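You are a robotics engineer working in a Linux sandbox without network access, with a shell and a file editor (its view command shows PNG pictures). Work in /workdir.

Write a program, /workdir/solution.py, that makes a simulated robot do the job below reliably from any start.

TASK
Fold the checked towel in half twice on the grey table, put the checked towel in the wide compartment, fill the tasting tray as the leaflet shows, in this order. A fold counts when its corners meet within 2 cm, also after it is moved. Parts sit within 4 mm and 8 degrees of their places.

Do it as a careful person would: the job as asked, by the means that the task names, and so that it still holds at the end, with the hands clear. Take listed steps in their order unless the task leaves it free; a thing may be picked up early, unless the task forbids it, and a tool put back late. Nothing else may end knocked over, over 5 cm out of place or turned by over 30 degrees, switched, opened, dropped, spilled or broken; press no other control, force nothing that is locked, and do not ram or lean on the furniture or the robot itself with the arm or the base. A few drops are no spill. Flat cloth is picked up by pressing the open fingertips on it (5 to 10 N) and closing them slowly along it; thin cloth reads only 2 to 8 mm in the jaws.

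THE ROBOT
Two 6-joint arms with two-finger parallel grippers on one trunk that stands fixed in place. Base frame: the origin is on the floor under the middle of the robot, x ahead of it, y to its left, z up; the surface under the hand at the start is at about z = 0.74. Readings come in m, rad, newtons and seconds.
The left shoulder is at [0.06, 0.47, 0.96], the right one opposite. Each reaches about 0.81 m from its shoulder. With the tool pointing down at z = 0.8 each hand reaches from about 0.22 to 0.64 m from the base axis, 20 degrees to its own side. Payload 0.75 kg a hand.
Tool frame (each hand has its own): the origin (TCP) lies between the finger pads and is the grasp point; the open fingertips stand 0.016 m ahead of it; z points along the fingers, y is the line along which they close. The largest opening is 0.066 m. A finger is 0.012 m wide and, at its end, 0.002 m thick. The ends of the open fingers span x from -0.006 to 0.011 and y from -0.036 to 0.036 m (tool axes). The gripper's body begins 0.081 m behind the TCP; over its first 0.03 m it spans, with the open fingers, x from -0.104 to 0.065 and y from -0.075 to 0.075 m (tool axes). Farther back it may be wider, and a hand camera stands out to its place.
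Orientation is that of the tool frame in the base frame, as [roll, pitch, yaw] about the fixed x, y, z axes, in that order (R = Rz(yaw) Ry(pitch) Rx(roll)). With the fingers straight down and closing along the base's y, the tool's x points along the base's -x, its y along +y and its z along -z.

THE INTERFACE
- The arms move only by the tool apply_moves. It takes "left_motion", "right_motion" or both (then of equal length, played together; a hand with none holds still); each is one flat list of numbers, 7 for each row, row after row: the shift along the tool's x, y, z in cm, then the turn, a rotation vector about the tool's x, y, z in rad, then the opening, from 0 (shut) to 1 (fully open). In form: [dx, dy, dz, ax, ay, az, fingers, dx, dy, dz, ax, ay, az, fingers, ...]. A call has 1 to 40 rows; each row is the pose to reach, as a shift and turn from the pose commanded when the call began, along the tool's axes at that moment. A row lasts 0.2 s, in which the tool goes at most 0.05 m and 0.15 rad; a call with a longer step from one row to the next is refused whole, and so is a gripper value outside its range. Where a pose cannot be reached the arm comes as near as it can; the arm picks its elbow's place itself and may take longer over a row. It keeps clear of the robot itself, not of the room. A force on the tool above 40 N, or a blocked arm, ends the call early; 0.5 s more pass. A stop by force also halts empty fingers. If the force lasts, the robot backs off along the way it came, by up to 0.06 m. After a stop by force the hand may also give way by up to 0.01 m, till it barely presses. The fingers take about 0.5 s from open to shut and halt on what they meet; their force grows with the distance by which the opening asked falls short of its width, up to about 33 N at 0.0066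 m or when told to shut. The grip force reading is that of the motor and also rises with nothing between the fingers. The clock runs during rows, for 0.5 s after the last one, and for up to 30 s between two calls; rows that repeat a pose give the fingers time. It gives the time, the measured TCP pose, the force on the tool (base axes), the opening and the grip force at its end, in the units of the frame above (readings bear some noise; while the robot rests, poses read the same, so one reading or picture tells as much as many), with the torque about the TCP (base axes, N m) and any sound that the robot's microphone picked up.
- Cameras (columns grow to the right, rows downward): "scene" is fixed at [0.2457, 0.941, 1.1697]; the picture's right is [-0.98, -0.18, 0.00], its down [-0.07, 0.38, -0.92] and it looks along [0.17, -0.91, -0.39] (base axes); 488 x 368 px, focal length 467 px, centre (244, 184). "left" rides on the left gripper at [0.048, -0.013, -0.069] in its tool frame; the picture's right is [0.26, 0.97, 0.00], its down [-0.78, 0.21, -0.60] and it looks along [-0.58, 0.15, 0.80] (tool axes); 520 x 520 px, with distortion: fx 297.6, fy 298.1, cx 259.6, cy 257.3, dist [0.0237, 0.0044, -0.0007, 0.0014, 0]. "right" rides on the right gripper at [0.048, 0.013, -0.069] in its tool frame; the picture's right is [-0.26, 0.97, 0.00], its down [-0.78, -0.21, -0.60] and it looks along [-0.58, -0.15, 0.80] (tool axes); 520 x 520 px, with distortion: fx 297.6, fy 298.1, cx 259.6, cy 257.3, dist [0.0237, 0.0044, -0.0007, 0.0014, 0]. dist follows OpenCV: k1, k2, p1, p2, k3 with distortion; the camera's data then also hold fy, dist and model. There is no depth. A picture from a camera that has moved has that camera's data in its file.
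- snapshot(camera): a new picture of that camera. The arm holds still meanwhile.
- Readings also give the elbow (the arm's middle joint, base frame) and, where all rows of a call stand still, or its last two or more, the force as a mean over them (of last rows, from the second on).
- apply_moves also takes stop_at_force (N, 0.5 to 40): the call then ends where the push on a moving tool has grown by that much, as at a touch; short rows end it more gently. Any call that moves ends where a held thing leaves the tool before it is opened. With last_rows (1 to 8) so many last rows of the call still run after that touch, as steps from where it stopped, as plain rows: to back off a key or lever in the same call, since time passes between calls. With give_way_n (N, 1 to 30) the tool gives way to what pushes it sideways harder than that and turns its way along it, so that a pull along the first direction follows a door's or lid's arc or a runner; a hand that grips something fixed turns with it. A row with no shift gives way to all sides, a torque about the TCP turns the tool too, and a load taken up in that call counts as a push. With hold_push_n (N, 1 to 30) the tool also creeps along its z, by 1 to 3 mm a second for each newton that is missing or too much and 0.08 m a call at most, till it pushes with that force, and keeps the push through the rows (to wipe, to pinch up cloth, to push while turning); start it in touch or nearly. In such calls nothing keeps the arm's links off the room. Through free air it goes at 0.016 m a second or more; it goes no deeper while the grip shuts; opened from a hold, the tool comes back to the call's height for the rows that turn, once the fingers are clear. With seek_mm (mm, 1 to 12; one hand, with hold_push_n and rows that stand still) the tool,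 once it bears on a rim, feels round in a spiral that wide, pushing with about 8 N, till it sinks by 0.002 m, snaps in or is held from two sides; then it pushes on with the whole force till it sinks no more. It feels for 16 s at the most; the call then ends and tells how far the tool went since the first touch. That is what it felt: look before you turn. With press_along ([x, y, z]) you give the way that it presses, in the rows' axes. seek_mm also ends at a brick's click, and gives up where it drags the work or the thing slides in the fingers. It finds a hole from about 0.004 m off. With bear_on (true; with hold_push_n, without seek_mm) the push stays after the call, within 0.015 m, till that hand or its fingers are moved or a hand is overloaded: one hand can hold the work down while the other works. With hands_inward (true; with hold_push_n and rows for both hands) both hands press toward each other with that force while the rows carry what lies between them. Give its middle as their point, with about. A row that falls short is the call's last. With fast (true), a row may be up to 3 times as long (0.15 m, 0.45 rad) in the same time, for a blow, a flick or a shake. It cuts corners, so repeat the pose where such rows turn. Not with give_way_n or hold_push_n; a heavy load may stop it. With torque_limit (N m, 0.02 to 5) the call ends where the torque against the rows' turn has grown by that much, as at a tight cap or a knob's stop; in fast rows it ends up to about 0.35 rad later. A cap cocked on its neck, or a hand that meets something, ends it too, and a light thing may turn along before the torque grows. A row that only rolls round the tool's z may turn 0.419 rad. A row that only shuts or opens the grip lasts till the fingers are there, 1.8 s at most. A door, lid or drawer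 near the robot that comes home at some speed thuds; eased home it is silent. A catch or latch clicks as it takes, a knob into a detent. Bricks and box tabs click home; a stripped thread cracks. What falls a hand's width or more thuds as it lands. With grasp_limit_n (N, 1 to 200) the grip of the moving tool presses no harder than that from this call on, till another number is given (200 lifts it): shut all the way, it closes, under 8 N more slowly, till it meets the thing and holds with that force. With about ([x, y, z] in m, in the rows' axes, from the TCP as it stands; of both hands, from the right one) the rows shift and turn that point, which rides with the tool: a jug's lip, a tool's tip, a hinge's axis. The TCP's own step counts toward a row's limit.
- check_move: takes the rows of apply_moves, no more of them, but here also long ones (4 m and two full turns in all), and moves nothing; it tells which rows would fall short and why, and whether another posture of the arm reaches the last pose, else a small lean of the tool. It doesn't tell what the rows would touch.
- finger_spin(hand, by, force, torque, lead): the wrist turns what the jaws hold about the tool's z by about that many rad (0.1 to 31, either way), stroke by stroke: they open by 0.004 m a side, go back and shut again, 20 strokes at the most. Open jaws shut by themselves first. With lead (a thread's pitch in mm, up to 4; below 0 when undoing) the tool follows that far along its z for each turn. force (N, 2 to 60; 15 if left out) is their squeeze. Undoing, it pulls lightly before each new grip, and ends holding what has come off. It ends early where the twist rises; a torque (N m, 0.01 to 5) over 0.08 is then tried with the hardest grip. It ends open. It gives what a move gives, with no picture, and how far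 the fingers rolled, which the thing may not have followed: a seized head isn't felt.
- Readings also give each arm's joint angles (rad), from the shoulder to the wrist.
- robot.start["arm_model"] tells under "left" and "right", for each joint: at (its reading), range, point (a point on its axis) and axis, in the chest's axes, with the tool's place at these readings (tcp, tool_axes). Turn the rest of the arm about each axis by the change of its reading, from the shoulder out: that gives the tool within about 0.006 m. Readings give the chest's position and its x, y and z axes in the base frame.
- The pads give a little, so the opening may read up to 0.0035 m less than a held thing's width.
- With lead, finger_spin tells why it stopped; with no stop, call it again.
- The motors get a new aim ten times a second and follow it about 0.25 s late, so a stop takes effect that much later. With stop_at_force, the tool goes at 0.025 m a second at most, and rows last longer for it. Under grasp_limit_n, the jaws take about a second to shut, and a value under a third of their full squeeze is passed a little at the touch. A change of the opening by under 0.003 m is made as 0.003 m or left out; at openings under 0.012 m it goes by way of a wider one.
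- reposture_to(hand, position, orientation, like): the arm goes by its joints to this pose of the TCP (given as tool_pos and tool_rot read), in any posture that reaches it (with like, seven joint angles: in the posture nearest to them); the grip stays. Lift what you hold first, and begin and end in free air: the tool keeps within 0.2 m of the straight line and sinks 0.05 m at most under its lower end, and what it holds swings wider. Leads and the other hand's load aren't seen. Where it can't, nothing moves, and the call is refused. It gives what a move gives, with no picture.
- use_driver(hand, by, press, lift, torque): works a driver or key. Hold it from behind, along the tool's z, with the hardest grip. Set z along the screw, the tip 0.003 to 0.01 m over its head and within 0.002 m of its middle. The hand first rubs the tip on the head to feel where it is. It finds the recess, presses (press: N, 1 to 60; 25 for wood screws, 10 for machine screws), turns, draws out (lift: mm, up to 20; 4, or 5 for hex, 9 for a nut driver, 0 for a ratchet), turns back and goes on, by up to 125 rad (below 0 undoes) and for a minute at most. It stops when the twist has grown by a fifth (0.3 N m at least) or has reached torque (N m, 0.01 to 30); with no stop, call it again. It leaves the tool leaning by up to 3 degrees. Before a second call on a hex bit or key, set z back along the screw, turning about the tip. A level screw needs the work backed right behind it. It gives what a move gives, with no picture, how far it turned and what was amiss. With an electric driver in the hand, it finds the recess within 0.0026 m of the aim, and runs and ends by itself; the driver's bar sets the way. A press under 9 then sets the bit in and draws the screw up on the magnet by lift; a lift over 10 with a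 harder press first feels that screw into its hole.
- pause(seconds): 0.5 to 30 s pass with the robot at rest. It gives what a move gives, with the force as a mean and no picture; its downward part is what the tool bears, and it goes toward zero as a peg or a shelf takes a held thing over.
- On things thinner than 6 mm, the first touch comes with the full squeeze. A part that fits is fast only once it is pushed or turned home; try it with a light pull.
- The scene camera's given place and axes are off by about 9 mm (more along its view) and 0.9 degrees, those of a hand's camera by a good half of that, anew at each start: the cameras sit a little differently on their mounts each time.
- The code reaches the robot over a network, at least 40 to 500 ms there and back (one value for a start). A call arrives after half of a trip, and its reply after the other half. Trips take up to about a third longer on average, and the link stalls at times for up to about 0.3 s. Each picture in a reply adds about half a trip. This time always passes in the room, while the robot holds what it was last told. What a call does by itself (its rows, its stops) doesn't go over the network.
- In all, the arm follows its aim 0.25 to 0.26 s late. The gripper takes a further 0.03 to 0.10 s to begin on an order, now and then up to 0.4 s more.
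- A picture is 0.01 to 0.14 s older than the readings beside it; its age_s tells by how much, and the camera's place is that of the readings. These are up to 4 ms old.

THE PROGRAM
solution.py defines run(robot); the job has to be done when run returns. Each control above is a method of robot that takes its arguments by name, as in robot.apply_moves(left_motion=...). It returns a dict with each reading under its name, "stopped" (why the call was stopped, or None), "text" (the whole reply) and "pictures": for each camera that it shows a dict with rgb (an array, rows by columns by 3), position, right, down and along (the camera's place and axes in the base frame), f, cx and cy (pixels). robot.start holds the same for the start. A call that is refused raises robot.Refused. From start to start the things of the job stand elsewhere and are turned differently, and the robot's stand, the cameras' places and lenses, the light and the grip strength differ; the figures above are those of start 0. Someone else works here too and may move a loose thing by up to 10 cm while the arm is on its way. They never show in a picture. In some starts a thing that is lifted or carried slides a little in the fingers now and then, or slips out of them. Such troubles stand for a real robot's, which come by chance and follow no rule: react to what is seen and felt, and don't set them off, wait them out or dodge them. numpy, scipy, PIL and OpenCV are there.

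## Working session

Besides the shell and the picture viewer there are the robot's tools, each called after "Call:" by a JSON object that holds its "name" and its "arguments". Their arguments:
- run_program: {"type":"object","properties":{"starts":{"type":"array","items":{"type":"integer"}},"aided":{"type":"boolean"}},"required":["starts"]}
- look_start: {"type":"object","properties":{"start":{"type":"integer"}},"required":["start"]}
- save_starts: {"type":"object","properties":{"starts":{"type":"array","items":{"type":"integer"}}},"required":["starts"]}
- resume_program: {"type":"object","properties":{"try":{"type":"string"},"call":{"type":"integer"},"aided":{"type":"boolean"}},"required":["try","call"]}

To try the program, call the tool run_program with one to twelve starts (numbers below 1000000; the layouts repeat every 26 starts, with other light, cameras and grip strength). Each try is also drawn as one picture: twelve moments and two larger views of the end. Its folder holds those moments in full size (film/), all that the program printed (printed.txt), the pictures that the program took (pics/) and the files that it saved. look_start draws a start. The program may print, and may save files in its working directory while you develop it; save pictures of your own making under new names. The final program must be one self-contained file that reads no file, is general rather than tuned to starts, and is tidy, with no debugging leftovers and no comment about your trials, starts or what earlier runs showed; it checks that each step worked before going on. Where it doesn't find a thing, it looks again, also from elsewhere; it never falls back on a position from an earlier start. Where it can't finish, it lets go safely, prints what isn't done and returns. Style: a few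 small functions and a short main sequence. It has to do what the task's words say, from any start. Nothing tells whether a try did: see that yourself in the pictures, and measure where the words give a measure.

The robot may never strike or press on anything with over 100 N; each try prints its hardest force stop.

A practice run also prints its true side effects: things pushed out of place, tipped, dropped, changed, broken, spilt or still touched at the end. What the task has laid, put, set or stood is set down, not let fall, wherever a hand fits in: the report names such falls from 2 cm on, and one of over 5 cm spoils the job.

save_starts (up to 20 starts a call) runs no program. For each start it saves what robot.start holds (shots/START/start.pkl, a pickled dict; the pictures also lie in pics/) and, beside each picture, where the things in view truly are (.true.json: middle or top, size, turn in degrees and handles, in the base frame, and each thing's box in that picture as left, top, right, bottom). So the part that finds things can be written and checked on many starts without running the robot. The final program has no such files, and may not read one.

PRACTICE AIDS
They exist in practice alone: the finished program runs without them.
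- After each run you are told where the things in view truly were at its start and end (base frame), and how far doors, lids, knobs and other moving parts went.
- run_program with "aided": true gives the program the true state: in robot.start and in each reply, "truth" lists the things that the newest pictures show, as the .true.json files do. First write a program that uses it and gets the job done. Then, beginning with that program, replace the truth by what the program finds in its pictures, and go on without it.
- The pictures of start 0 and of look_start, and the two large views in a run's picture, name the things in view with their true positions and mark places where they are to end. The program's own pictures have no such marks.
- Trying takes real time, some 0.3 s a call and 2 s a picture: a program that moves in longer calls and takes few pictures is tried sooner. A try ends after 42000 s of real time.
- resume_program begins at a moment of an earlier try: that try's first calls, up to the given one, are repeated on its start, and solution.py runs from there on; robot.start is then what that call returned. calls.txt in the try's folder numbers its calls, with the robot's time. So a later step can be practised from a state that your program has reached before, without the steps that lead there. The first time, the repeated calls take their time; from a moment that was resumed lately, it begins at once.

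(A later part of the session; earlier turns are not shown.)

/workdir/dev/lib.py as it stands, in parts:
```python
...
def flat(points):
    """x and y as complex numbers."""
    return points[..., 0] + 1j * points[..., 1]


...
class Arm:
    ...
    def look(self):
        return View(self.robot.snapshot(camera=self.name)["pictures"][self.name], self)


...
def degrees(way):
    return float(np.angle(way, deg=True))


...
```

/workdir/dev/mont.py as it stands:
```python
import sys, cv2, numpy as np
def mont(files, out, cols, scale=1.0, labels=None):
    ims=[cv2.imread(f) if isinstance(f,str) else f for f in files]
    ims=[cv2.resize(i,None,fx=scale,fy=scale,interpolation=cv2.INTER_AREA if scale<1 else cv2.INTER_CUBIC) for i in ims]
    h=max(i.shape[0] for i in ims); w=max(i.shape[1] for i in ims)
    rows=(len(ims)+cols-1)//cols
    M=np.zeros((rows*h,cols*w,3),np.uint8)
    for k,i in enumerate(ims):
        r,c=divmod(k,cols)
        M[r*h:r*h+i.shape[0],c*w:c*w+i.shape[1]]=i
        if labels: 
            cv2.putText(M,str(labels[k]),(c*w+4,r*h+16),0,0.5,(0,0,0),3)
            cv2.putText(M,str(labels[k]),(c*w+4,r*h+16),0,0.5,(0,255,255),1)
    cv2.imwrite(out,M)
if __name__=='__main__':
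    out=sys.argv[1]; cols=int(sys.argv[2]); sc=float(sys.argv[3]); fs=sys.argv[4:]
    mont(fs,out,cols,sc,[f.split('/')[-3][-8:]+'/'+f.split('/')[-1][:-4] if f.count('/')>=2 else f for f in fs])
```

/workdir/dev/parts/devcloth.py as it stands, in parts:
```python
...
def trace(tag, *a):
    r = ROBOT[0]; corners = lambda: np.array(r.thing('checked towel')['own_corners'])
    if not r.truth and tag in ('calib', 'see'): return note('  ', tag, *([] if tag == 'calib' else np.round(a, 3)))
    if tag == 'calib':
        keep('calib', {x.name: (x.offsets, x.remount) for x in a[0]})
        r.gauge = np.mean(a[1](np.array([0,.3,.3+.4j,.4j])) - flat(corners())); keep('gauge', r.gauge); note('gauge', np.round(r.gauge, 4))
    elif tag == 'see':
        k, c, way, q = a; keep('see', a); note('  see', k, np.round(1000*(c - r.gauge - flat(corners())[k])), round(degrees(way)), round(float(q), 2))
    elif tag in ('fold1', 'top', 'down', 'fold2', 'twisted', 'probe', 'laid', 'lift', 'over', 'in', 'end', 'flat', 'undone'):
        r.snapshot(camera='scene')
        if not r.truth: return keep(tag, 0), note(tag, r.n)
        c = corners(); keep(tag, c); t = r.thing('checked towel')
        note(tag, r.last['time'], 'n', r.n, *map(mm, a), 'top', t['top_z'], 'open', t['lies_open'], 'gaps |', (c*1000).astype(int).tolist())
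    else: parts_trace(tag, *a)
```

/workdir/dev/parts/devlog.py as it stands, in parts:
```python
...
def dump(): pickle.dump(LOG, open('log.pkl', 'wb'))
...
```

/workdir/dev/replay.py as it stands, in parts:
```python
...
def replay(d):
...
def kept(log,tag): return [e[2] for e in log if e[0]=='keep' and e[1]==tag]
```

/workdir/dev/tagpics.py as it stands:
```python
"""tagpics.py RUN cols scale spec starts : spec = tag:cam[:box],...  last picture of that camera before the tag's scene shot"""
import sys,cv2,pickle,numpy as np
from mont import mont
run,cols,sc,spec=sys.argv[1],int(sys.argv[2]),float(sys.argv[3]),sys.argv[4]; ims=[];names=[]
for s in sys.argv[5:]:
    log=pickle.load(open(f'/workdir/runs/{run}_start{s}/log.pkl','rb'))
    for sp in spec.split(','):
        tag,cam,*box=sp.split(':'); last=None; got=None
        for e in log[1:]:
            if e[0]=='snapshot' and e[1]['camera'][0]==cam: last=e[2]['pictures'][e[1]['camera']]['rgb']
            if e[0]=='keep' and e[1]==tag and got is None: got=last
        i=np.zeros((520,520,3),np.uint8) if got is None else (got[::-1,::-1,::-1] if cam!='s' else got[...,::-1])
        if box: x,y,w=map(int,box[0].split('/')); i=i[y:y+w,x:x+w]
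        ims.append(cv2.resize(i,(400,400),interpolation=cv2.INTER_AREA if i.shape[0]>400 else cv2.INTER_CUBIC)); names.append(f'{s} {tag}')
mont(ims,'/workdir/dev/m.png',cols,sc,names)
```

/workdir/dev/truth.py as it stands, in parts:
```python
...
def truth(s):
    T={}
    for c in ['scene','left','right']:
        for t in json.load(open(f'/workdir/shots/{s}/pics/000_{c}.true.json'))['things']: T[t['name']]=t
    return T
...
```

```bash
cd /workdir/dev; cat parts/p8_hands.py parts/p9_fill.py parts/exp23.py
```

```text
# ---------------------------------------------------------------- handling the parts

HAND = [((-0.025, -0.075, -0.111), (0.025, 0.075, -0.081)), ((-0.104, -0.025, -0.14), (-0.025, 0.025, -0.085)),
        ((0.025, -0.03, -0.1), (0.065, 0.03, -0.063)), ((-0.035, -0.035, -0.25), (0.035, 0.035, -0.111))]
TOES = np.array([[0.0084, 0, 0.0159], [-0.0013, 0, 0.0159]])
BEND = 13                 # degrees by which the wrist stays bent for fine work; a straight one turns wildly
FITS = 0.35               # least share of a part's edges that have to fit


def hand_points(width):
    """Points that fill the hand, in the tool frame: those of its body and those of its fingers."""
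    boxes = [np.stack(np.meshgrid(*(np.linspace(a, b, int((b - a) / 0.02) + 2) for a, b in zip(low, high))), -1)
             for low, high in HAND]
    finger = (FINGER_HULL[:, None] + (FINGER_HULL - FINGER_HULL[:, None]) / 2).reshape(-1, 3) + [0, width / 2, 0]
    return np.vstack([box.reshape(-1, 3) for box in boxes]), np.vstack([finger, finger * [1, -1, 1]])


def room(points, things):
    """How near these points come to any of the standing things."""
    least = 1.0
    for part, frame in things.items():
        own = points.reshape(-1, 3) - frame[:3, 3]
        for radius, _, top in part.cylinders:
            least = min(least, np.maximum(norm(own[:, :2]) - radius, own[:, 2] - top).min())
    return least


def bearing(arm, point):
    """The direction in degrees from the arm's shoulder to a point."""
    return np.angle(flat(point - arm.points[1]), deg=True)


def hold(part, tilt):
    """The part's pose in the frame of a tool that holds it and leans so much."""
    stretched = 0.005 * (tilt > 50 and part in (POT, *JARS))
    tool = pose(aim(tilt), np.zeros(3), TIP - (0.005 if part is LID else 0.011 - stretched) * UP)
    return np.linalg.inv(shifted(tool, (part.grip[0] + stretched - place(tool, TOES)[:, 2].min()) * UP))


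def opening_for(part):
    return min(1.0, (part.grip[1] + 0.022) / JAWS)


def backed(tool, by):
    """The pose from which the fingers come in."""
    return shifted(tool, by * unit(UP - 2 * tool[:3, 2]))


def plan_grasp(arm, part, frame, things, tilts):
    """The part's pose, turned to face the hand, and a grip that touches nothing else; the first tilt is best."""
    body, fingers = hand_points(opening_for(part) * JAWS)
    options = []
    for tilt in tilts:
        for swing in range(-75, 76, 15):
            facing = frame @ upright(np.zeros(3), bearing(arm, frame[:3, 3]) + swing)
            tool = facing @ np.linalg.inv(hold(part, tilt))
            gap = min(room(place(backed(tool, by), np.vstack([body, fingers])), things) for by in (0, 0.025, 0.05))
            gap = min(gap, place(tool, body)[:, 2].min() - TABLE)
            options.append((abs(tilt - tilts[0]) + abs(swing) / 4 + 6000 * max(0.018 - gap, 0), facing, tilt, tool))
    for bend in (BEND, 0):
        for _, facing, tilt, tool in sorted(options, key=lambda option: option[0]):
            if all(arm.reaches(goal, bend) for goal in (tool, backed(tool, 0.06), shifted(tool, 0.045 * UP))):
                return facing, hold(part, tilt)
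    raise Failed(f"the {part.name} is out of the {arm.name} hand's reach")


def checked(reply):
    if reply["stopped"]:
        raise Failed(reply["stopped"])


def travel(arm, goal, things, opening=None, within=None):
    """Take the hand and what it holds over the things to a pose."""
    points = np.vstack(hand_points(JAWS))
    if arm.load:
        rings = [circle([0, 0, z], radius * size)[0] for radius, z, _ in arm.load.cylinders for size in (0.3, 1)]
        points = np.vstack([points, place(arm.grip, np.vstack(rings))])
    best, floor = (-np.inf,), min(max(place(end, points)[:, 2].min() for end in (arm.goal, goal)) - 0.004, TABLE + 0.035)
    for level in max(arm.goal[2, 3], goal[2, 3]) + np.arange(0, 0.17, 0.02):
        raised = [arm.nearest(shifted(end, (level - end[2, 3]) * UP)) for end in (arm.goal, goal)]
        across = arm.swing(*raised, step=0.018)[len(arm.swing(raised[0], step=0.018)) - 1:]
        swept = np.array([place(arm.forward(joints)[0], points) for joints in across])
        gap = min(room(swept, things), swept[..., 2].min() - floor + 0.015)
        best = max(best, (gap, raised), key=lambda pair: pair[0])
        if gap > 0.015:
            break
    path = arm.swing(*best[1], goal) + [goal]
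    checked(play({arm: path}, {arm: [arm.opening if opening is None else opening] * len(path)}))
    if within and distance(arm.tool, goal) > within:
        checked(move({arm: goal}, within=within))


def free_pixels(view, things):
    """Mask of the pixels that neither the fingers nor these things hide."""
    mask = view.clear(3)
    for part, frame in things.items():
        mask &= ~part.cover(view, frame)
    return mask


def close_on(arm, part, frame, grip, lean=0.0):
    """From where the part is in view, go in on it and shut the fingers; `grip` is its pose in the hand to be."""
    for by, reach, within in ((0.02, 0.012, None), (0, 0.003, 0.002)):
        view = arm.look()
        seen, share = fit_part(view, part, frame, reach, lean, 0.004 if lean else 0.0015)
        trace("close", view, part, frame, seen, share)
        if share < FITS:
            raise Failed(f"the {part.name} is not where it was seen")
        frame = seen
        checked(move({arm: backed(frame @ np.linalg.inv(grip), by)}, step=0.014, within=within))
    rub({arm: [*np.linspace(arm.opening, part.grip[1] / JAWS - 0.06, 4)[1:], 0, 0]})
    trace("shut", arm.width, arm.squeeze, arm.force)
    if abs(arm.width - part.grip[1] + 0.001) > 0.006:
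        raise Failed(f"the fingers missed the {part.name}")
    arm.load, arm.grip = part, np.linalg.inv(arm.tool) @ frame


def check_grip(arm):
    """Find how the part sits in the hand. Gives the picture."""
    view = arm.look()
    for reach, lean, rise in ((0.003, 0.03, 0.003), (0.006, 0.1, 0.007)):
        frame, share = fit_part(view, arm.load, view.tool @ arm.grip, reach, lean, rise)
        trace("held", view, arm.load, view.tool @ arm.grip, frame, share)
        if share > 0.5:
            arm.grip = np.linalg.inv(view.tool) @ frame
            break
    return view


def holding(arm, frame):
    """The pose of the hand that brings the part in it to this one."""
    return frame @ np.linalg.inv(arm.grip)


def load_offset(arm, frame):
    """How far the part in the hand is from this pose."""
    return (arm.tool @ arm.grip - frame)[:3, 3]


def take(arm, part, things, tilts):
    """Take a part and lift it a little. Where that fails, its place is no longer known."""
    was = things.pop(part)
    frame, grip = plan_grasp(arm, part, was, things, tilts)
    travel(arm, backed(frame @ np.linalg.inv(grip), 0.06), {**things, part: was}, opening_for(part))
    close_on(arm, part, frame, grip, 0.05 * (was[2, 2] < 1))
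    if part is STAND:
        things[BARE_STAND] = was
        arm.load, arm.grip = DIPPER, arm.grip @ upright(0.006 * UP)
    checked(move({arm: shifted(arm.goal, (0.036 if part is STAND else 0.015) * UP)}, step=0.012))


def let_go(arm, away):
    """Open the fingers and take the hand off the part to a pose."""
    rub({arm: np.linspace(arm.width / JAWS, opening_for(arm.load), 4)[1:]})
    arm.load = None
    checked(move({arm: arm.nearest(away)}, step=0.025))


def set_down(arm, foot, things):
    """Stand the part in the hand on the table."""
    frames = [upright(foot, bearing(arm, foot) + swing) for swing in (0, -15, -30, -45)]
    frame = next((f for f in frames if all(arm.reaches(backed(holding(arm, f), by), BEND) for by in (0, 0.06))), frames[0])
    travel(arm, holding(arm, shifted(frame, 0.012 * UP)), things)
    checked(move({arm: holding(arm, shifted(frame, -0.002 * UP))}, step=0.007, free=False))
    things[arm.load] = upright(at(foot + load_offset(arm, frame), foot[2]))
    trace("set", load_offset(arm, frame), arm.force)
    let_go(arm, backed(arm.goal, 0.06))


def aimed(arm, frame, height):
    """The hand's pose for the part at this height over a pose; a little short, as a sinking hand tips forward."""
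    return holding(arm, shifted(frame, height * UP + 0.001 * unit(at(arm.points[1] - frame[:3, 3], 0))))


def hover(arm, frame):
    """Bring the part in the hand to just over a pose; coming down in steps keeps the joints from turning back."""
    for height in (0.016, 0.010, 0.006, 0.0045, 0.003):
        checked(move({arm: aimed(arm, frame, height)}, step=0.012))
        trace("over", load_offset(arm, frame), arm.force)
        if height < 0.01 and abs(flat((arm.tool - arm.goal)[:3, 3])) < 0.0008:
            break


def enter(arm, mouth, depth):
    """Lower the part in the hand some way into an opening, or over a peg; it feels its way if it meets the rim."""
    hover(arm, mouth)
    checked(move({arm: aimed(arm, mouth, -depth)}, step=0.005, free=False))
    trace("in", load_offset(arm, mouth), arm.force)
    if load_offset(arm, mouth)[2] > -0.004 and arm.load is not LID:
        rub({arm: [0] * 3}, hold_push_n=5, press_along=list(-arm.tool[2, :3]), seek_mm=4)
        arm.sync()
        trace("seek", load_offset(arm, mouth), arm.force)
    if load_offset(arm, mouth)[2] > -0.004:
        raise Failed(f"the {arm.load.name} has met a rim")


def settle(arm, seat, within):
    """Lower the part in the hand on its seat, easing it back if it wedges."""
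    target = seat
    for _ in range(3):
        if load_offset(arm, seat)[2] < 0.003:
            break
        checked(move({arm: aimed(arm, target, -0.002)}, step=0.006, free=False))
        trace("down", load_offset(arm, seat), arm.force)
        target = shifted(target, -at(0.7 * load_offset(arm, seat), 0.001))
    if load_offset(arm, seat)[2] > within:
        raise Failed(f"the {arm.load.name} does not go home")


# ---------------------------------------------------------------- filling the tray

LEAFLET = [POT, DIPPER, LID, *JARS]       # the order of the leaflet's steps
SEATS = {POT: (0, 0), DIPPER: (0, 0.005), LID: (0, 0.053), JARS[0]: (1, 0), JARS[1]: (2, 0), JARS[2]: (3, 0)}
TILTS = [15, 20, 10, 5, 0, 25, 30, 35, 40, 45, 50, 55, 60, 65]


class Scene:
    """Where the tray and the things are, as far as that is known."""

    def __init__(self, tray):
        self.tray, self.things, self.seated = tray, {}, []
        self.last_seen = np.array([0.35, 0.5, TABLE])       # where the part that is being worked on last was

    def seat(self, part):
        """The part's pose when it is in its place: its hole, and its height above that hole's floor."""
        hole, height = SEATS[part]
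        return upright(place(self.tray, [HOLES[hole][0], ROW, FLOOR + height]))

    def shows(self, part):
        """The thing by which the part can be taken, if its place is known: itself, or the dipper's stand."""
        return next((thing for thing in ([DIPPER, STAND] if part is DIPPER else [part]) if thing in self.things), None)

    def shift_tray(self, tray):
        for part in self.seated:
            self.things[part] = upright(place(tray @ np.linalg.inv(self.tray), self.things[part][:3, 3]))
        self.tray = tray

    def places(self, low, high):
        """The places on this stretch of the table, or on the tray, where something may stand."""
        feet = table_grid(low, high, TABLE, 0.005).reshape(-1, 3)
        own = place(np.linalg.inv(self.tray), feet)
        in_hole = np.min([abs(flat(own) - x - 1j * ROW) for x, _ in HOLES], 0) < 0.005
        feet[:, 2] += np.where((own[:, 1] > 0.058) & ~in_hole, BLOCK, FLOOR) * (abs(own[:, :2]).max(1) < 0.146)
        return feet

    def middle(self, part):
        """A free place that both hands reach."""
        others = {other: frame for other, frame in self.things.items() if other is not part}
        spots = [np.array([min(self.tray[0, 3] - 0.05, 0.40) + ahead, -0.01, TABLE]) for ahead in (0, 0.05, -0.05)]
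        return max(spots, key=lambda spot: min(room(spot, others), 0.1))


def park(arm, things):
    travel(arm, pose(aim(10, -30 * arm.side), np.array([0.38, 0.27 * arm.side, 0.93])), things, 1.0)


def look_over(arm, scene):
    """Look over the arm's side of the table from several places, and note the things that stand there."""
    stations = (((-15, 0, 0.31, 0.33), (0, -30, 0.42, 0.42), (-5, -10, 0.52, 0.3)) if arm.side > 0 else
                ((-5, 30, 0.33, -0.08), (-10, 60, 0.42, -0.36), (-15, 0, 0.33, -0.26)))
    x, y, _ = scene.last_seen
    views = []
    for tilt, heading, x, y in [(-20, 0, np.clip(x - 0.06, 0.28, 0.5), y)] * int(y * arm.side > 0) + list(stations):
        travel(arm, arm.nearest(pose(aim(tilt, heading), np.array([x, y, 0.98]))), scene.things, 1.0)
        views.append(arm.look())
    feet = scene.places(*(((0.18, 0.06), (0.88, 0.62)) if arm.side > 0 else ((0.2, -0.56), (0.7, 0.12))))
    for part in scene.seated:
        feet = feet[norm(feet - scene.things[part][:3, 3]) > 0.03]
    wanted = [part for part in (POT, LID, *JARS, STAND) if part not in scene.seated]
    scene.things.update(locate(views, wanted if arm.side > 0 else [p for p in wanted if p not in scene.things], feet))
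    trace("looked", arm.name, [(p.name[:5], np.round(1000 * f[:2, 3]).astype(int).tolist()) for p, f in scene.things.items()])


def look_for_tray(arm, scene):
    """Find the tray anew, with the hand turned as it is."""
    views = []
    for aside in (0.1, 0, -0.1):
        travel(arm, arm.nearest(pose(arm.goal[:3, :3], place(scene.tray, [-0.13, ROW + aside, 0.2]))), scene.things)
        views.append(arm.look())
    scene.shift_tray(find_tray(views, 0.4))


def hand_over(left, right, scene):
    """Pass the dipper from the left hand to the right."""
    travel(left, holding(left, upright(scene.middle(DIPPER) + 0.025 * UP, -90)), scene.things)
    check_grip(left)
    frame, grip = left.tool @ left.grip @ upright(np.zeros(3), 180), hold(DIPPER, 25)
    travel(right, backed(frame @ np.linalg.inv(grip), 0.05), scene.things, opening_for(DIPPER))
    close_on(right, DIPPER, frame, grip, 0.03)
    let_go(left, shifted(left.goal, np.array([0, 0.07, 0.01])))


def sight(arm, scene, base, offset, hidden):
    """Hold the load at this offset from `base`. Gives a picture, and what the load and `hidden` leave free of it."""
    travel(arm, arm.nearest(holding(arm, shifted(base, np.array(offset)))), scene.things)
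    view = check_grip(arm)
    return view, free_pixels(view, {**hidden, arm.load: view.tool @ arm.grip})


def into_hole(arm, scene):
    """Stand the pot or a jar in its hole."""
    for offset, reach in (((0, 0.05, 0.035), 0.01), ((0, 0, 0.04), 0.002)):
        view, mask = sight(arm, scene, scene.seat(arm.load), offset, scene.things)
        tray, share = fit_tray(view, scene.tray, reach, mask)
        trace("sight", view, None, scene.tray, tray, share)
        if share < 0.45:
            look_for_tray(arm, scene)
            raise Failed("the tray is not where it was seen")
        scene.shift_tray(tray)
    enter(arm, shifted(scene.seat(arm.load), (BLOCK - FLOOR) * UP), 0.009)
    settle(arm, scene.seat(arm.load), 0.006)


def into_pot(arm, scene):
    """Stand the dipper in the pot's socket."""
    shares = []
    for offset in ((0, 0.05, 0.085), (0, 0, 0.08)):
        view, mask = sight(arm, scene, scene.things[POT], offset, {})
        pot, share = fit_part(view, POT, scene.things[POT], 0.006, mask=mask)
        trace("sight", view, POT, scene.things[POT], pot, share)
        shares.append(share)
        if share > 0.45:
            scene.things[POT] = upright(pot[:3, 3])
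    if max(shares) <= 0.45:
        look_for_tray(arm, scene)
        raise Failed("the pot is not where it was put")
    seat = shifted(scene.things[POT], SEATS[DIPPER][1] * UP)
    hover(arm, shifted(seat, 0.012 * UP))
    settle(arm, seat, 0.009)


def onto_pot(arm, scene):
    """Thread the lid over the dipper and set it on the pot."""
    view, mask = sight(arm, scene, scene.things[DIPPER], (0, 0.05, 0.135), {})
    dipper, share = fit_part(view, DIPPER, scene.things[DIPPER], 0.003, 0.03, mask=mask)
    trace("sight", view, DIPPER, scene.things[DIPPER], dipper, share)
    if share < 0.45:
        scene.seated.remove(DIPPER)
        scene.last_seen = scene.things.pop(DIPPER)[:3, 3]
        raise Failed("the dipper does not stand upright")
    pot, share = fit_part(view, POT, scene.things[POT], 0.003, mask=mask & ~DIPPER.cover(view, dipper))
    seat = upright((pot if share > 0.45 else scene.things[POT])[:3, 3] + SEATS[LID][1] * UP)
    enter(arm, upright(place(dipper, [0, 0, 0.115])), 0.012)
    hover(arm, shifted(seat, 0.005 * UP))
    settle(arm, seat, 0.0045)


def inspect(arm, part, scene):
    """Look whether the part sits in its place; if it leans there instead, note how."""
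    seat = scene.seat(part)
    station = shifted(seat @ np.linalg.inv(hold(part, 20)), 0.07 * UP)
    if distance(arm.goal, station) > 0.04:
        travel(arm, arm.nearest(station), {**scene.things, part: seat}, 1.0)
    view = arm.look()
    frame, share = fit_part(view, part, seat, 0.004, 0.03, 0.004)
    trace("seated", view, part, seat, frame, share)
    if share > 0.5 and np.all(abs(frame - seat)[:3, 3] < ([0.007] * 3 if part is DIPPER else [0.0045, 0.0045, 0.006])):
        scene.things[part] = seat
        scene.seated.append(part)
        trace("done", part)
        return
    leans = [pose(turn(at_height(0.3 * 1j ** (k / 2), 0)), seat[:3, 3] + 0.004 * UP) for k in range(8)]
    frame, share = max((fit_part(view, part, lean, 0.008, 0.08, 0.004) for lean in [seat, *leans]), key=lambda pair: pair[1])
    trace("leaning", view, part, seat, frame, share)
    if share > 0.5:
        scene.things[part] = frame


def search(arms, part, scene):
    """Look for a part: in its place if it last was near there, then on both sides of the table."""
    if abs(flat(scene.last_seen - scene.seat(part)[:3, 3])) < 0.06:
        inspect(arms[1], part, scene)
    for arm in sorted(arms, key=lambda arm: -arm.side * scene.last_seen[1]):
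        if not scene.shows(part):
            look_over(arm, scene)
            park(arm, scene.things)
    if not scene.shows(part):
        raise Failed(f"the {part.name} is not to be found")


def advance(arms, part, scene):
    """Do the next thing that brings the part nearer to its place."""
    (left, right), thing = arms, scene.shows(part)
    if left.load:
        hand_over(left, right, scene) if left.load is DIPPER else set_down(left, scene.middle(left.load), scene.things)
        park(left, scene.things)
    elif right.load is part:
        {DIPPER: into_pot, LID: onto_pot}.get(part, into_hole)(right, scene)
        let_go(right, shifted(right.tool, 0.07 * UP))
        scene.last_seen = scene.seat(part)[:3, 3]
        inspect(right, part, scene)
        if part not in scene.seated:
            raise Failed(f"the {part.name} does not sit in its place")
    elif right.load:
        set_down(right, scene.middle(right.load), scene.things)
    elif not thing:
        search(arms, part, scene)
    else:
        scene.last_seen = scene.things[thing][:3, 3]
        if scene.last_seen[1] < 0.04 and thing is not STAND:
            take(right, thing, scene.things, [10, 15, 20, 25, 30, 40] if part in JARS else [20, 15, 25, 30, 40])
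        else:
            if right.goal[1, 3] > -0.2:
                park(right, scene.things)
            take(left, thing, scene.things, [65, 70, 60] if part is DIPPER else TILTS)


def recover(arms, scene):
    """After a mishap: note a part that was lost, and draw the hands up."""
    for arm in arms:
        if arm.load and arm.width < 0.5 * arm.load.grip[1] - 0.002:
            scene.last_seen, arm.load = arm.tip, None
    for arm in sorted(arms, key=lambda arm: arm.load is not None):
        if arm.tip[2] < TABLE + 0.17:
            if not arm.load:
                rub({arm: np.linspace(arm.width / JAWS, max(arm.opening, 0.5), 4)[1:]})
            move({arm: arm.nearest(shifted(arm.goal, 0.08 * UP) if arm.load else backed(arm.goal, 0.07))}, step=0.02)


def fill_tray(arms, scene):
    mishaps = 0
    while len(scene.seated) < len(LEAFLET):
        try:
            advance(arms, next(part for part in LEAFLET if part not in scene.seated), scene)
        except Failed as trouble:
            trace("FAIL", str(trouble))
            mishaps += 1
            if mishaps > 8:
                raise
            recover(arms, scene)
def run(robot):
    global settle, enter
    sid = start_id(robot); robot = Logged(robot); ROBOT[:] = [robot]
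    arms = left, right = Arm(robot, 'left'), Arm(robot, 'right')
    note(sid, time.ctime()[11:19]); once = [1]; s0, e0 = settle, enter
    def settle(arm, seat, within):
        if arm.load is DIPPER and sid in (13, 17) and once:
            once.pop(); note('INJECT'); return move({arm: holding(arm, shifted(seat, np.array([.012, 0, .014] if sid == 13 else [0, -.012, .014])))})
        s0(arm, seat, within)
    def enter(arm, mouth, depth):
        if arm.load is JARS[1] and sid in (5, 6) and once:
            once.pop(); note('INJECT'); mouth = shifted(mouth, np.array([.003, 0, 0] if sid == 5 else [-.002, .003, 0]))
        e0(arm, mouth, depth)
    try:
        sheet, views = survey_towel(arms); keep('calib', {a.name: (a.offsets, a.remount) for a in arms})
        scene = Scene(find_tray([v for v in views if v.arm is right]))
        fill_tray(arms, scene)
    except Exception as e:
        import traceback; note(traceback.format_exc()[-900:])
    finally:
        dump()
```

```bash
cd /workdir/dev; cat > pk0.py <<'E'
import sys; from replay import *
import pickle
S=[0,1,2,3,4,5,6,9,10,17,20,25]
out=[]
for s in S:
    log,arms,views=replay(f'025_start{s}'); g=kept(log,'gauge')[0]
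    n=0; last=None
    for i,e in enumerate(log[1:],1):
        if e[0]=='snapshot' and e[1]['camera']=='right': last=e[3]
        if e[0]=='keep' and e[1]=='see' and e[2][0]==0:
            v=[v for v in views if v.n==last][0]
            nxt=next(((f[1],f[2]) for f in log[i+1:] if f[0]=='keep' and f[1] in('fold2','twisted','laid','end')),None)
            c=np.array(v.truth['checked towel']['own_corners']) if 'checked towel' in v.truth else None
            tag=nxt[0] if nxt else '?'
            out.append((s,tag,v,flat(c)+g,e[2]))
            print(s,tag,np.round(1000*(e[2][1]-flat(c)[0]-g)),round(degrees(e[2][2])),round(float(e[2][3]),2))
for o in out: o[2].arm.robot=None
pickle.dump(out,open('packs.pkl','wb'))
E
python3 pk0.py; ls -la packs.pkl
```

```text
0 fold2 (-3-4j) -6 0.73
0 twisted (7+2j) 87 0.88
0 end (1-0j) 88 1.14
1 fold2 (-6-54j) -1 0.77
1 twisted (54-6j) 86 0.78
1 laid (53-8j) 84 0.88
1 end (42-23j) 75 0.89
2 fold2 (119+210j) 0 0.6
2 twisted (-180+159j) 76 0.42
2 end (-159+13j) 75 0.41
3 fold2 (-4-53j) -7 0.76
3 twisted (54-1j) 85 0.81
3 laid (52-1j) 87 0.81
3 ? (-9+1j) 87 0.09
4 fold2 (-2-4j) -1 0.83
4 twisted (9+4j) 87 0.93
4 end (-4-2j) 88 0.91
5 fold2 (-3-8j) -3 0.85
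5 twisted (6-2j) 90 0.78
5 laid (6-3j) 90 1.07
5 end (2-2j) 93 0.82
6 fold2 (2-6j) 3 0.81
6 twisted (8-2j) 83 0.95
6 end (6-0j) 88 1.22
9 fold2 -6j -2 0.76
9 twisted (6-1j) 89 0.79
9 end (9-2j) 84 1.2
10 fold2 (-1-5j) 0 0.88
10 twisted (10+3j) 88 0.89
10 end (6-0j) 87 1.23
17 fold2 (-3-5j) 0 0.78
17 twisted (8-2j) 88 0.82
17 laid (7-2j) 87 0.97
17 end (10+47j) 89 0.77
20 fold2 (-1-5j) 1 0.75
20 twisted (8-2j) 86 0.7
20 end (9-4j) 90 1.16
25 fold2 (3+1j) -3 0.45
25 ? (-23-20j) 75 0.15
-rw-r--r-- 1 agent agent 158319843 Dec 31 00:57 packs.pkl
```

```bash
cd /workdir/dev; python3 rep2.py 025 0 1 2 3 4 5 6 9 10 17 20 25
```

```text
0 {'lift': 0.06}; w[0.0021,0.0023]; fold1 R 9,6 L 0,6; w[0.0046]; top c2 413,-8; see 2 (1+2j) -7 1.41; hang[82.5,45.0] -2.0 1.2; see 0 (-3-4j) -6 0.73; 
   fold2 [18] c0 -8,-10 c1 -1,5 c3 -1,-5 @413,-8 dz8; w[0.0032]; 
   lift [14] c0 9,-4 c1 -4,-2 c3 5,0 @284,21 dz8; 
   end [16] c0 4,-10 c1 -6,-7 c3 5,4 @304,-332 dz6;
1 {'lift': 0.085,'probe': (0.02,0.009,0.6,28,0.004)}; w[0.002,0.002]; fold1 R 10,7 L 5,9; w[0.0067]; top c2 413,8; see 2 (1+5j) -1 1.45; hang[82.5,33.0] -2.0 1.6; 
   fold2 [20] c0 -11,12 c1 0,10 c3 -5,-6 @415,39 dz5; w[0.0025]; 
   laid [19] c0 -9,-14 c1 -10,-3 c3 7,-5 @268,24 dz5; w[0.0049]; 
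   lift [19] c0 -8,-15 c1 -10,-4 c3 7,-5 @263,22 dz5; 
   end [37] c0 -23,-16 c1 -17,-3 c3 10,-3 @333,-289 dz15;
2 {'lift': 0.11}; w[0.0042,0.0024]; fold1 R 6,6 L 4,5; w[0.0019]; top c2 423,28; see 2 (4+1j) -4 1.39; hang[80.7,37.7] 4.0 0.9; see 0 (119+210j) 0 0.6; 
   fold2 [240] c0 -103,-208 c1 5,-1 c3 -9,13 @423,28 dz7; see 0 (-180+159j) 76 0.42; w[0.004]; 
   lift [242] c0 200,-122 c1 2,2 c3 -14,-9 @320,41 dz13; see 0 (-159+13j) 75 0.41; 
   end [181] c0 173,-5 c1 -5,-12 c3 -8,0 @330,-332 dz5;
3 {'lift': 0.06,'probe': (0.02,0.009,0.6,28,0.004)}; w[0.002,0.0023]; fold1 R 12,6 L 6,6; w[0.0041]; top c2 475,-3; see 2 (2+3j) -4 1.4; hang[88.5,39.0] -2.0 1.0; 
   fold2 [15] c0 -8,9 c1 6,3 c3 -7,-4 @478,21 dz4; w[0.0031]; 
   laid [14] c0 -3,-3 c1 -3,5 c3 5,-6 @310,26 dz5; w[0.0029]; 
   lift [13] c0 -2,-9 c1 -5,1 c3 6,-6 @308,13 dz5; see 0 (-9+1j) 87 0.09; t_away_towel(both_arms(robot)); <run_path>.Failed: the folded towel is not where it was laid;
4 {'lift': 0.085}; w[0.002,0.002]; fold1 R 5,6 L 3,5; w[0.0048]; top c2 416,14; see 2 (3+6j) 0 1.38; hang[87.3,30.5] -1.0 0.9; 
   fold2 [14] c0 -2,3 c1 6,3 c3 -4,-6 @416,17 dz7; w[0.009]; 
   lift [13] c0 -3,-1 c1 -4,6 c3 5,-3 @304,20 dz8; 
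   end [14] c0 -5,-5 c1 -4,3 c3 3,4 @324,-329 dz7;
5 {'lift': 0.11,'probe': (0.02,0.009,0.6,28,0.004)}; w[0.0022,0.0022]; fold1 R 9,5 L 6,5; w[0.0043]; top c2 477,-7; see 2 (2+3j) -1 1.45; hang[85.3,32.5] -1.0 1.6; 
   fold2 [16] c0 -3,2 c1 7,2 c3 -7,-4 @478,5 dz5; w[0.0072]; 
   laid [15] c0 -3,-7 c1 -3,6 c3 5,-6 @354,-40 dz5; w[0.0065]; 
   lift [16] c0 -2,-8 c1 -3,7 c3 5,-6 @355,-40 dz5; 
   end [21] c0 -9,-13 c1 -4,7 c3 2,2 @369,-387 dz1;
6 {'lift': 0.06}; w[0.0021,0.0026]; fold1 R 7,8 L -1,7; w[0.0045]; top c2 524,15; see 2 (3-1j) 0 1.39; hang[83.3,32.5] -1.0 1.6; 
   fold2 [20] c0 -10,8 c1 4,1 c3 1,-7 @522,26 dz6; w[0.0059]; 
   lift [13] c0 -5,-3 c1 0,3 c3 7,0 @417,34 dz5; 
   end [18] c0 -7,-5 c1 -2,-1 c3 6,7 @415,-337 dz5;
9 {'lift': 0.085}; w[0.002,0.002]; fold1 R 19,9 L 5,10; w[0.0061]; top c2 482,13; see 2 (-1+2j) -1 1.38; hang[79.4,41.0] 5.0 1.5; 
   fold2 [21] c0 -11,-3 c1 9,-1 c3 -6,-9 @480,19 dz6; w[0.0037]; 
   lift [18] c0 3,-9 c1 1,9 c3 9,-4 @355,21 dz5; 
   end [12] c0 3,0 c1 0,5 c3 10,7 @364,-330 dz5;
10 {'lift': 0.11}; w[0.0019,0.0022]; fold1 R 15,7 L 6,8; w[0.0042]; top c2 421,12; see 2 (3+1j) 0 1.38; hang[85.3,30.5] -1.0 1.5; 
   fold2 [19] c0 -13,-1 c1 4,2 c3 -7,-8 @422,17 dz10; w[0.0092]; 
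   lift [16] c0 2,-11 c1 -2,4 c3 8,-4 @299,21 dz8; 
   end [20] c0 -2,-11 c1 -2,2 c3 8,6 @319,-326 dz5;
17 {'lift': 0.06,'probe': (0.02,0.009,0.6,28,0.004)}; w[0.0021,0.0023]; fold1 R 8,6 L 3,7; w[0.0042]; top c2 472,-10; see 2 (1+2j) 0 1.39; hang[85.3,32.5] -1.0 1.4; 
   fold2 [12] c0 -4,-2 c1 4,3 c3 -3,-6 @472,-9 dz5; w[0.0063]; 
   laid [12] c0 1,-7 c1 -3,2 c3 7,-3 @358,-38 dz5; w[0.0048]; 
   lift [11] c0 0,-6 c1 -4,2 c3 6,-1 @360,-37 dz5; 
   end [24] c0 -6,-14 c1 -7,-5 c3 6,6 @361,-385 dz4;
20 {'lift': 0.085}; w[0.0045,0.0022]; fold1 R 8,6 L 3,7; w[0.0045]; top c2 427,13; see 2 (1+3j) 0 1.39; hang[83.3,32.5] -1.0 1.6; see 0 (-1-5j) 1 0.75; 
   fold2 [12] c0 -7,0 c1 3,2 c3 -4,-7 @427,14 dz6; see 0 (8-2j) 86 0.7; w[0.0083]; 
   lift [12] c0 0,-5 c1 -2,4 c3 7,-3 @308,31 dz6; 
   end [17] c0 -2,-5 c1 -3,2 c3 8,7 @310,-334 dz6;
25 {'lift': 0.11}; w[0.002,0.0023]; fold1 R 10,7 L 3,7; w[0.0038]; top c2 535,-5; see 2 (1+2j) -5 1.34; hang[84.5,45.0] -2.0 0.8; see 0 (3+1j) -3 0.45; 
   fold2 [25] c0 -13,-17 c1 1,-20 c3 -4,-6 @535,1 dz13; see 0 (-23-20j) 75 0.15; <run_path>.Failed: the folded towel is not where it was laid;
```

```bash
cd /workdir/dev; rm packs.pkl; python3 tagpics.py 025 4 0.9 top:l:130/60/260,down:l:130/100/260,fold2:r,fold2:s 25 0 4; cat parts/exp24.py | head -60
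```

```text
#   fold1 (bias, inset), flip (high, lean, wipe height), two spine pinches
S = {'A': (.028, .005, .75, .006, 0), 'B': (.028, .005, .75, .003, 1), 'C': (.028, .006, .75, -.045, 0), 'D': (.036, .004, .85, .003, 1)}
F = {'a': dict(), 'b': dict(inset=(.028, .022)), 'c': dict(yaws=(0, -8)), 'd': dict(last=((.04, .016, -20), (.008, .008, -45)))}
VARS = {0:('a',(.003,15,.011),'AB'), 1:('b',(.004,15,.011),'BC'), 2:('c',(.0035,25,.011),'CD'), 4:('d',(.0035,15,.014),'DA'),
        7:('a',(.004,25,.008),'AC'), 8:('b',(.003,25,.008),'BD'), 10:('c',(.0035,15,.008),'CA'), 11:('d',(.004,25,.014),'DB'),
        12:('a',(.0035,25,.014),'AD'), 16:('b',(.0035,15,.011),'BA'), 3:('c',(.003,15,.014),'CB'), 9:('d',(.004,15,.008),'DC')}
def shed(R, way, lean, high, far=.05):
    """Open while the rear finger strokes the flap down."""
    start, path, grips = R.goal, [], []
    for t in np.linspace(0, 1, 11)[1:]:
        w = .45*min(1, 2*t); spot = flat(place(start, TIP)) + way*far*t
        for more in range(0, 40, 2):
            g = pose(leaned(way*((lean+5)*(1-t)**2-5-more))@aim(0, deg(way)-90), xyz(spot, TABLE+.014+(high-.014)*min(1, 3*t)), TIP-[0, w*JAWS/2, 0])
            if R.reaches(shifted(g, xyz(way*.005, .01))): break
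        path.append(g); grips.append(w)
    play({R: path}, {R: grips}); move({R: shifted(R.goal, xyz(-way*.004, .035))}, step=.02)
def stroke(R, K, way):
    spot = lambda t: K + way*(-.044+t*1j)
    tilt = next(t for t in range(10, 50, 3) if t > 45 or R.reaches(pose(aim(t, deg(way)+90), xyz(spot(.02), .79), TIP)))
    g = lambda t, z: pose(aim(tilt, deg(way)+90), xyz(spot(t), TABLE+z), TIP+[.0048, 0, 0])
    move({R: g(-.085, .04)}, {R: 1}); move({R: g(-.075, .009)}, step=.015)
    play({R: R.line(g(0, .008), g(.012, .014), step=.012)}); move({R: g(.01, .04)})
def flip(robot, arms, tray, spine, high, lean, wipe, inset=.086):
    L, R = arms; yE = max(tray.imag+.148+.222, .0)
    move({a: a.nearest(pose(aim(-10, -30*a.side), xyz(spine+.05+a.side*.15j, .90))) for a in arms}, {L: 1, R: 1}); views = [L.look(), R.look()]
    c1, way, q = seen(robot, 'right', find_checks(views, spine+.147-.2j, 1, (0, -.145+.15j), -.043+.007j, .746), 1)
    end = c1 - inset*way; plan = edge_path(end, -1j*way, .052, high, .95, 15)
    move({R: shifted(plan[0][0], .04*UP), L: L.nearest(gaze(xyz(end.real+.015+(yE-.07)*1j, .775), .28, 35, -80))}, {L: 1, R: .95})
    goals = pinch(robot, {R: plan}, 5)
    goals = {R: shifted(goals[R], at(R.tip - place(goals[R], TIP), 0))}
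    mid = flat(place(goals[R], TIP)); x = mid.real; yaw = -deg(way)
    carry(goals, mid, [(mid+.01j, .06, yaw), (mid-.02j, .19, yaw), (x+(yE-.26)*1j, .19, yaw), (x+(yE-.20)*1j, .17, yaw, 15j)], step=.02)
    view = L.look(); shot(robot, 'top'); keep('tip', R.tool)
    c2, way2, q = seen(robot, 'left', find_checks([view], x+inset+yE*1j, 1, (0, -.145-.13j), -.043-.043j, .746, .04), 2)
    v, q = gripped(view, R, inset); note('v', round(1000*v), round(float(q), 1))
    v = v if q > .6 else .04; off = (v if v < .056 else v-.05) + .017
    move({L: shifted(L.goal, np.array([0, .07, .02]))})
    yaw += deg(way2); goal = c2 + .006 - (inset + off*1j)*way2; back = (lean+15)*1j-15j
    more = carry(goals, mid, [(goal-.085j*way2, .095, yaw, back), (goal-.026j*way2, .04, yaw, back), (goal, .014, yaw, back)], give=-1j)
    L.look(); shot(robot, 'down'); note('  at', np.round(1000*(flat(R.tip)-goal)), np.round(1000*(flat(R.tip)-robot.gauge)), lean-15-more)
    shed(R, 1j*way2, lean-15-more, wipe); L.look()
    K, way = refind(robot, R, c2, way2, 'shed')
    stroke(R, c2, way2); L.look()
    K, way = refind(robot, R, c2, way2, 'fold2')
    return (K+c2)/2, way
def spine_pinch(robot, arms, K, way, overlap, high, opening, ahead, pin):
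    L, R = arms; edge, out = K + way*(-.147-.097j), -way
    plan = edge_path(edge, out, overlap, high, opening, 22, ahead)
    if pin:
        g = next(g for g in (pose(aim(t, h), xyz(edge+.115*way, TABLE+.006), TIP+[.0048, 0, 0]) for t in (40, 45) for h in (-90, -80, -70, -60)) if L.reaches(shifted(g, np.array([.004, -.004, .03]))))
        move({R: R.nearest(shifted(plan[0][0], np.array([0, -.03, .05]))), L: shifted(g, np.array([0, .08, .06]))}, {L: 1, R: opening})
        bear({L: g}, {L: 1}, 5, 4)
    else:
        move({R: R.nearest(shifted(plan[0][0], .05*UP))}, {R: opening})
    goals = pinch(robot, {R: plan}, 4)
    if pin:
        move({L: shifted(L.tool, np.array([0, .01, .03]))}, step=.015); move({L: L.nearest(gaze(xyz(edge+.06j, .76), .34, 45, -80))})
    goals = {R: shifted(goals[R], at(R.tip - place(goals[R], TIP), 0))}
    return goals, flat(place(goals[R], TIP)), deg(-1j/out)
def transfer(robot, arms, tray, K, way, kinds):
```

View /workdir/dev/m.png

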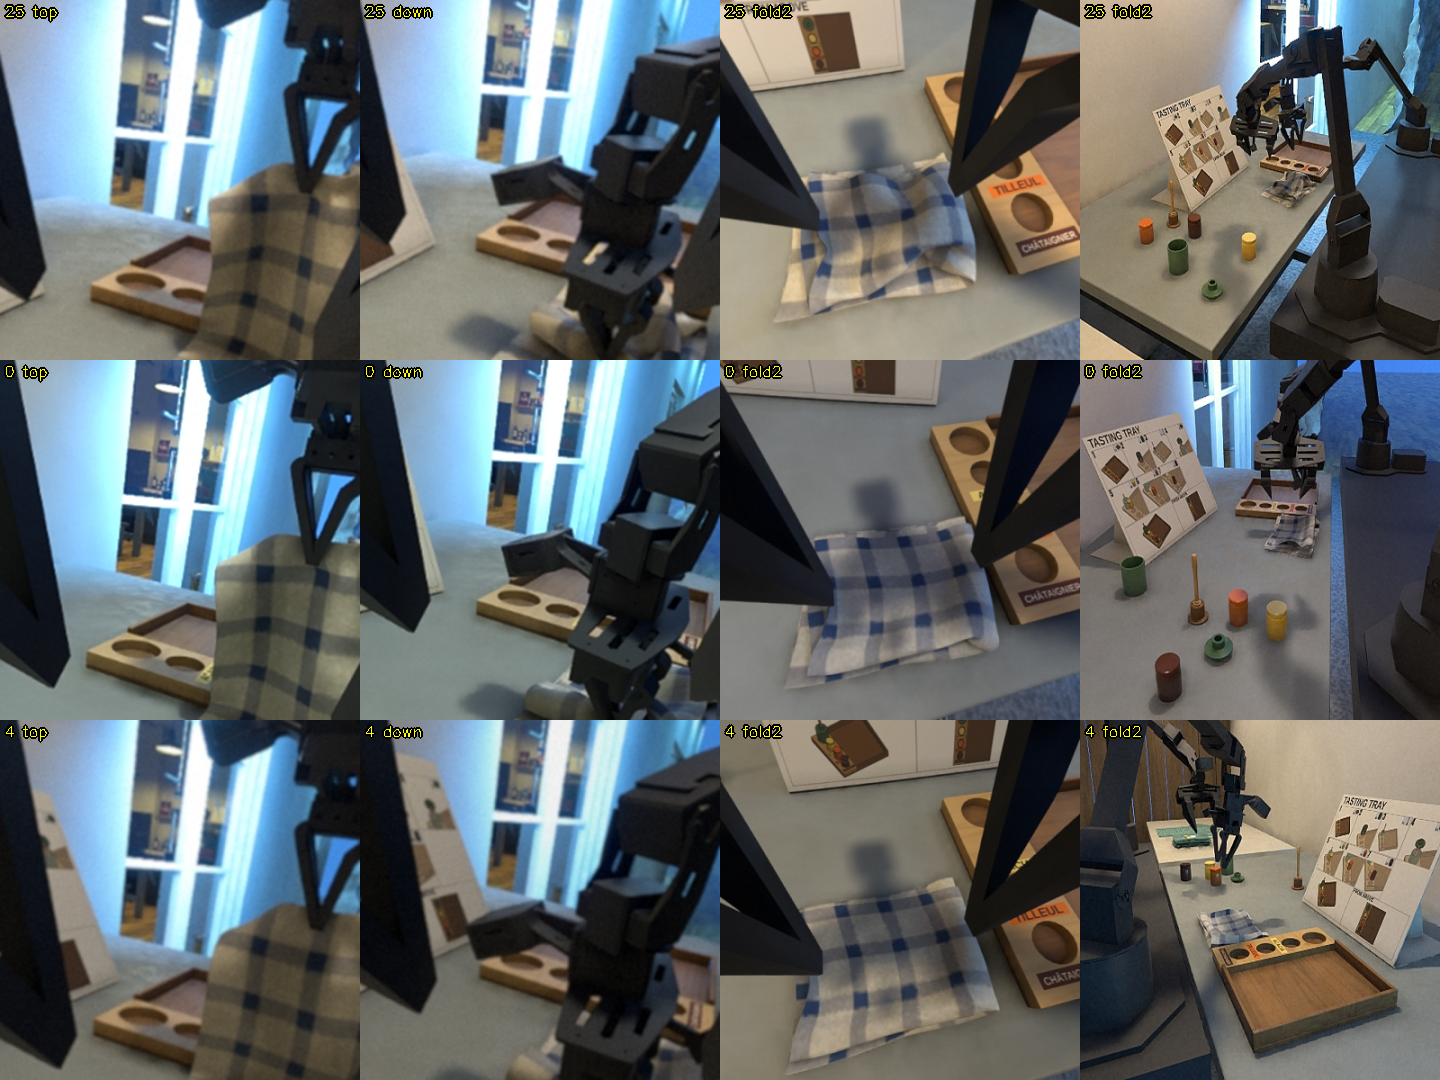

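```bash
cd /workdir/dev; python3 tagpics.py 025 3 1.1 top:l:260/200/260,down:l:260/260/260,down:s:120/60/250 25 0 4; grep -h down /workdir/runs/025_start{25,0,4,6,3,1}/out.txt | cut -c1-220
```

```text
down 102.8 n 47 [-2.0, -0.8, 1.1] top 0.792 open 0.26 gaps | [[505, -99, 764], [522, -96, 766], [535, -5, 742], [531, -11, 741]]
down 79.7 n 45 [-0.2, 1.7, -0.0] top 0.781 open 0.27 gaps | [[386, -95, 748], [404, -89, 757], [413, -8, 742], [412, -13, 741]]
down 93.3 n 48 [-0.6, 0.3, 0.9] top 0.778 open 0.27 gaps | [[400, -66, 760], [414, -58, 772], [416, 15, 743], [412, 10, 741]]
down 88.4 n 47 [-0.0, 0.3, 2.3] top 0.796 open 0.27 gaps | [[511, -62, 748], [522, -61, 758], [524, 16, 742], [525, 9, 741]]
down 88.0 n 45 [-0.4, 0.2, 1.1] top 0.786 open 0.27 gaps | [[444, -96, 758], [465, -89, 765], [475, -3, 743], [468, -8, 741]]
down 85.4 n 47 [0.2, -0.7, 1.8] top 0.797 open 0.27 gaps | [[400, -63, 748], [409, -62, 749], [414, 11, 742], [410, 4, 741]]
```

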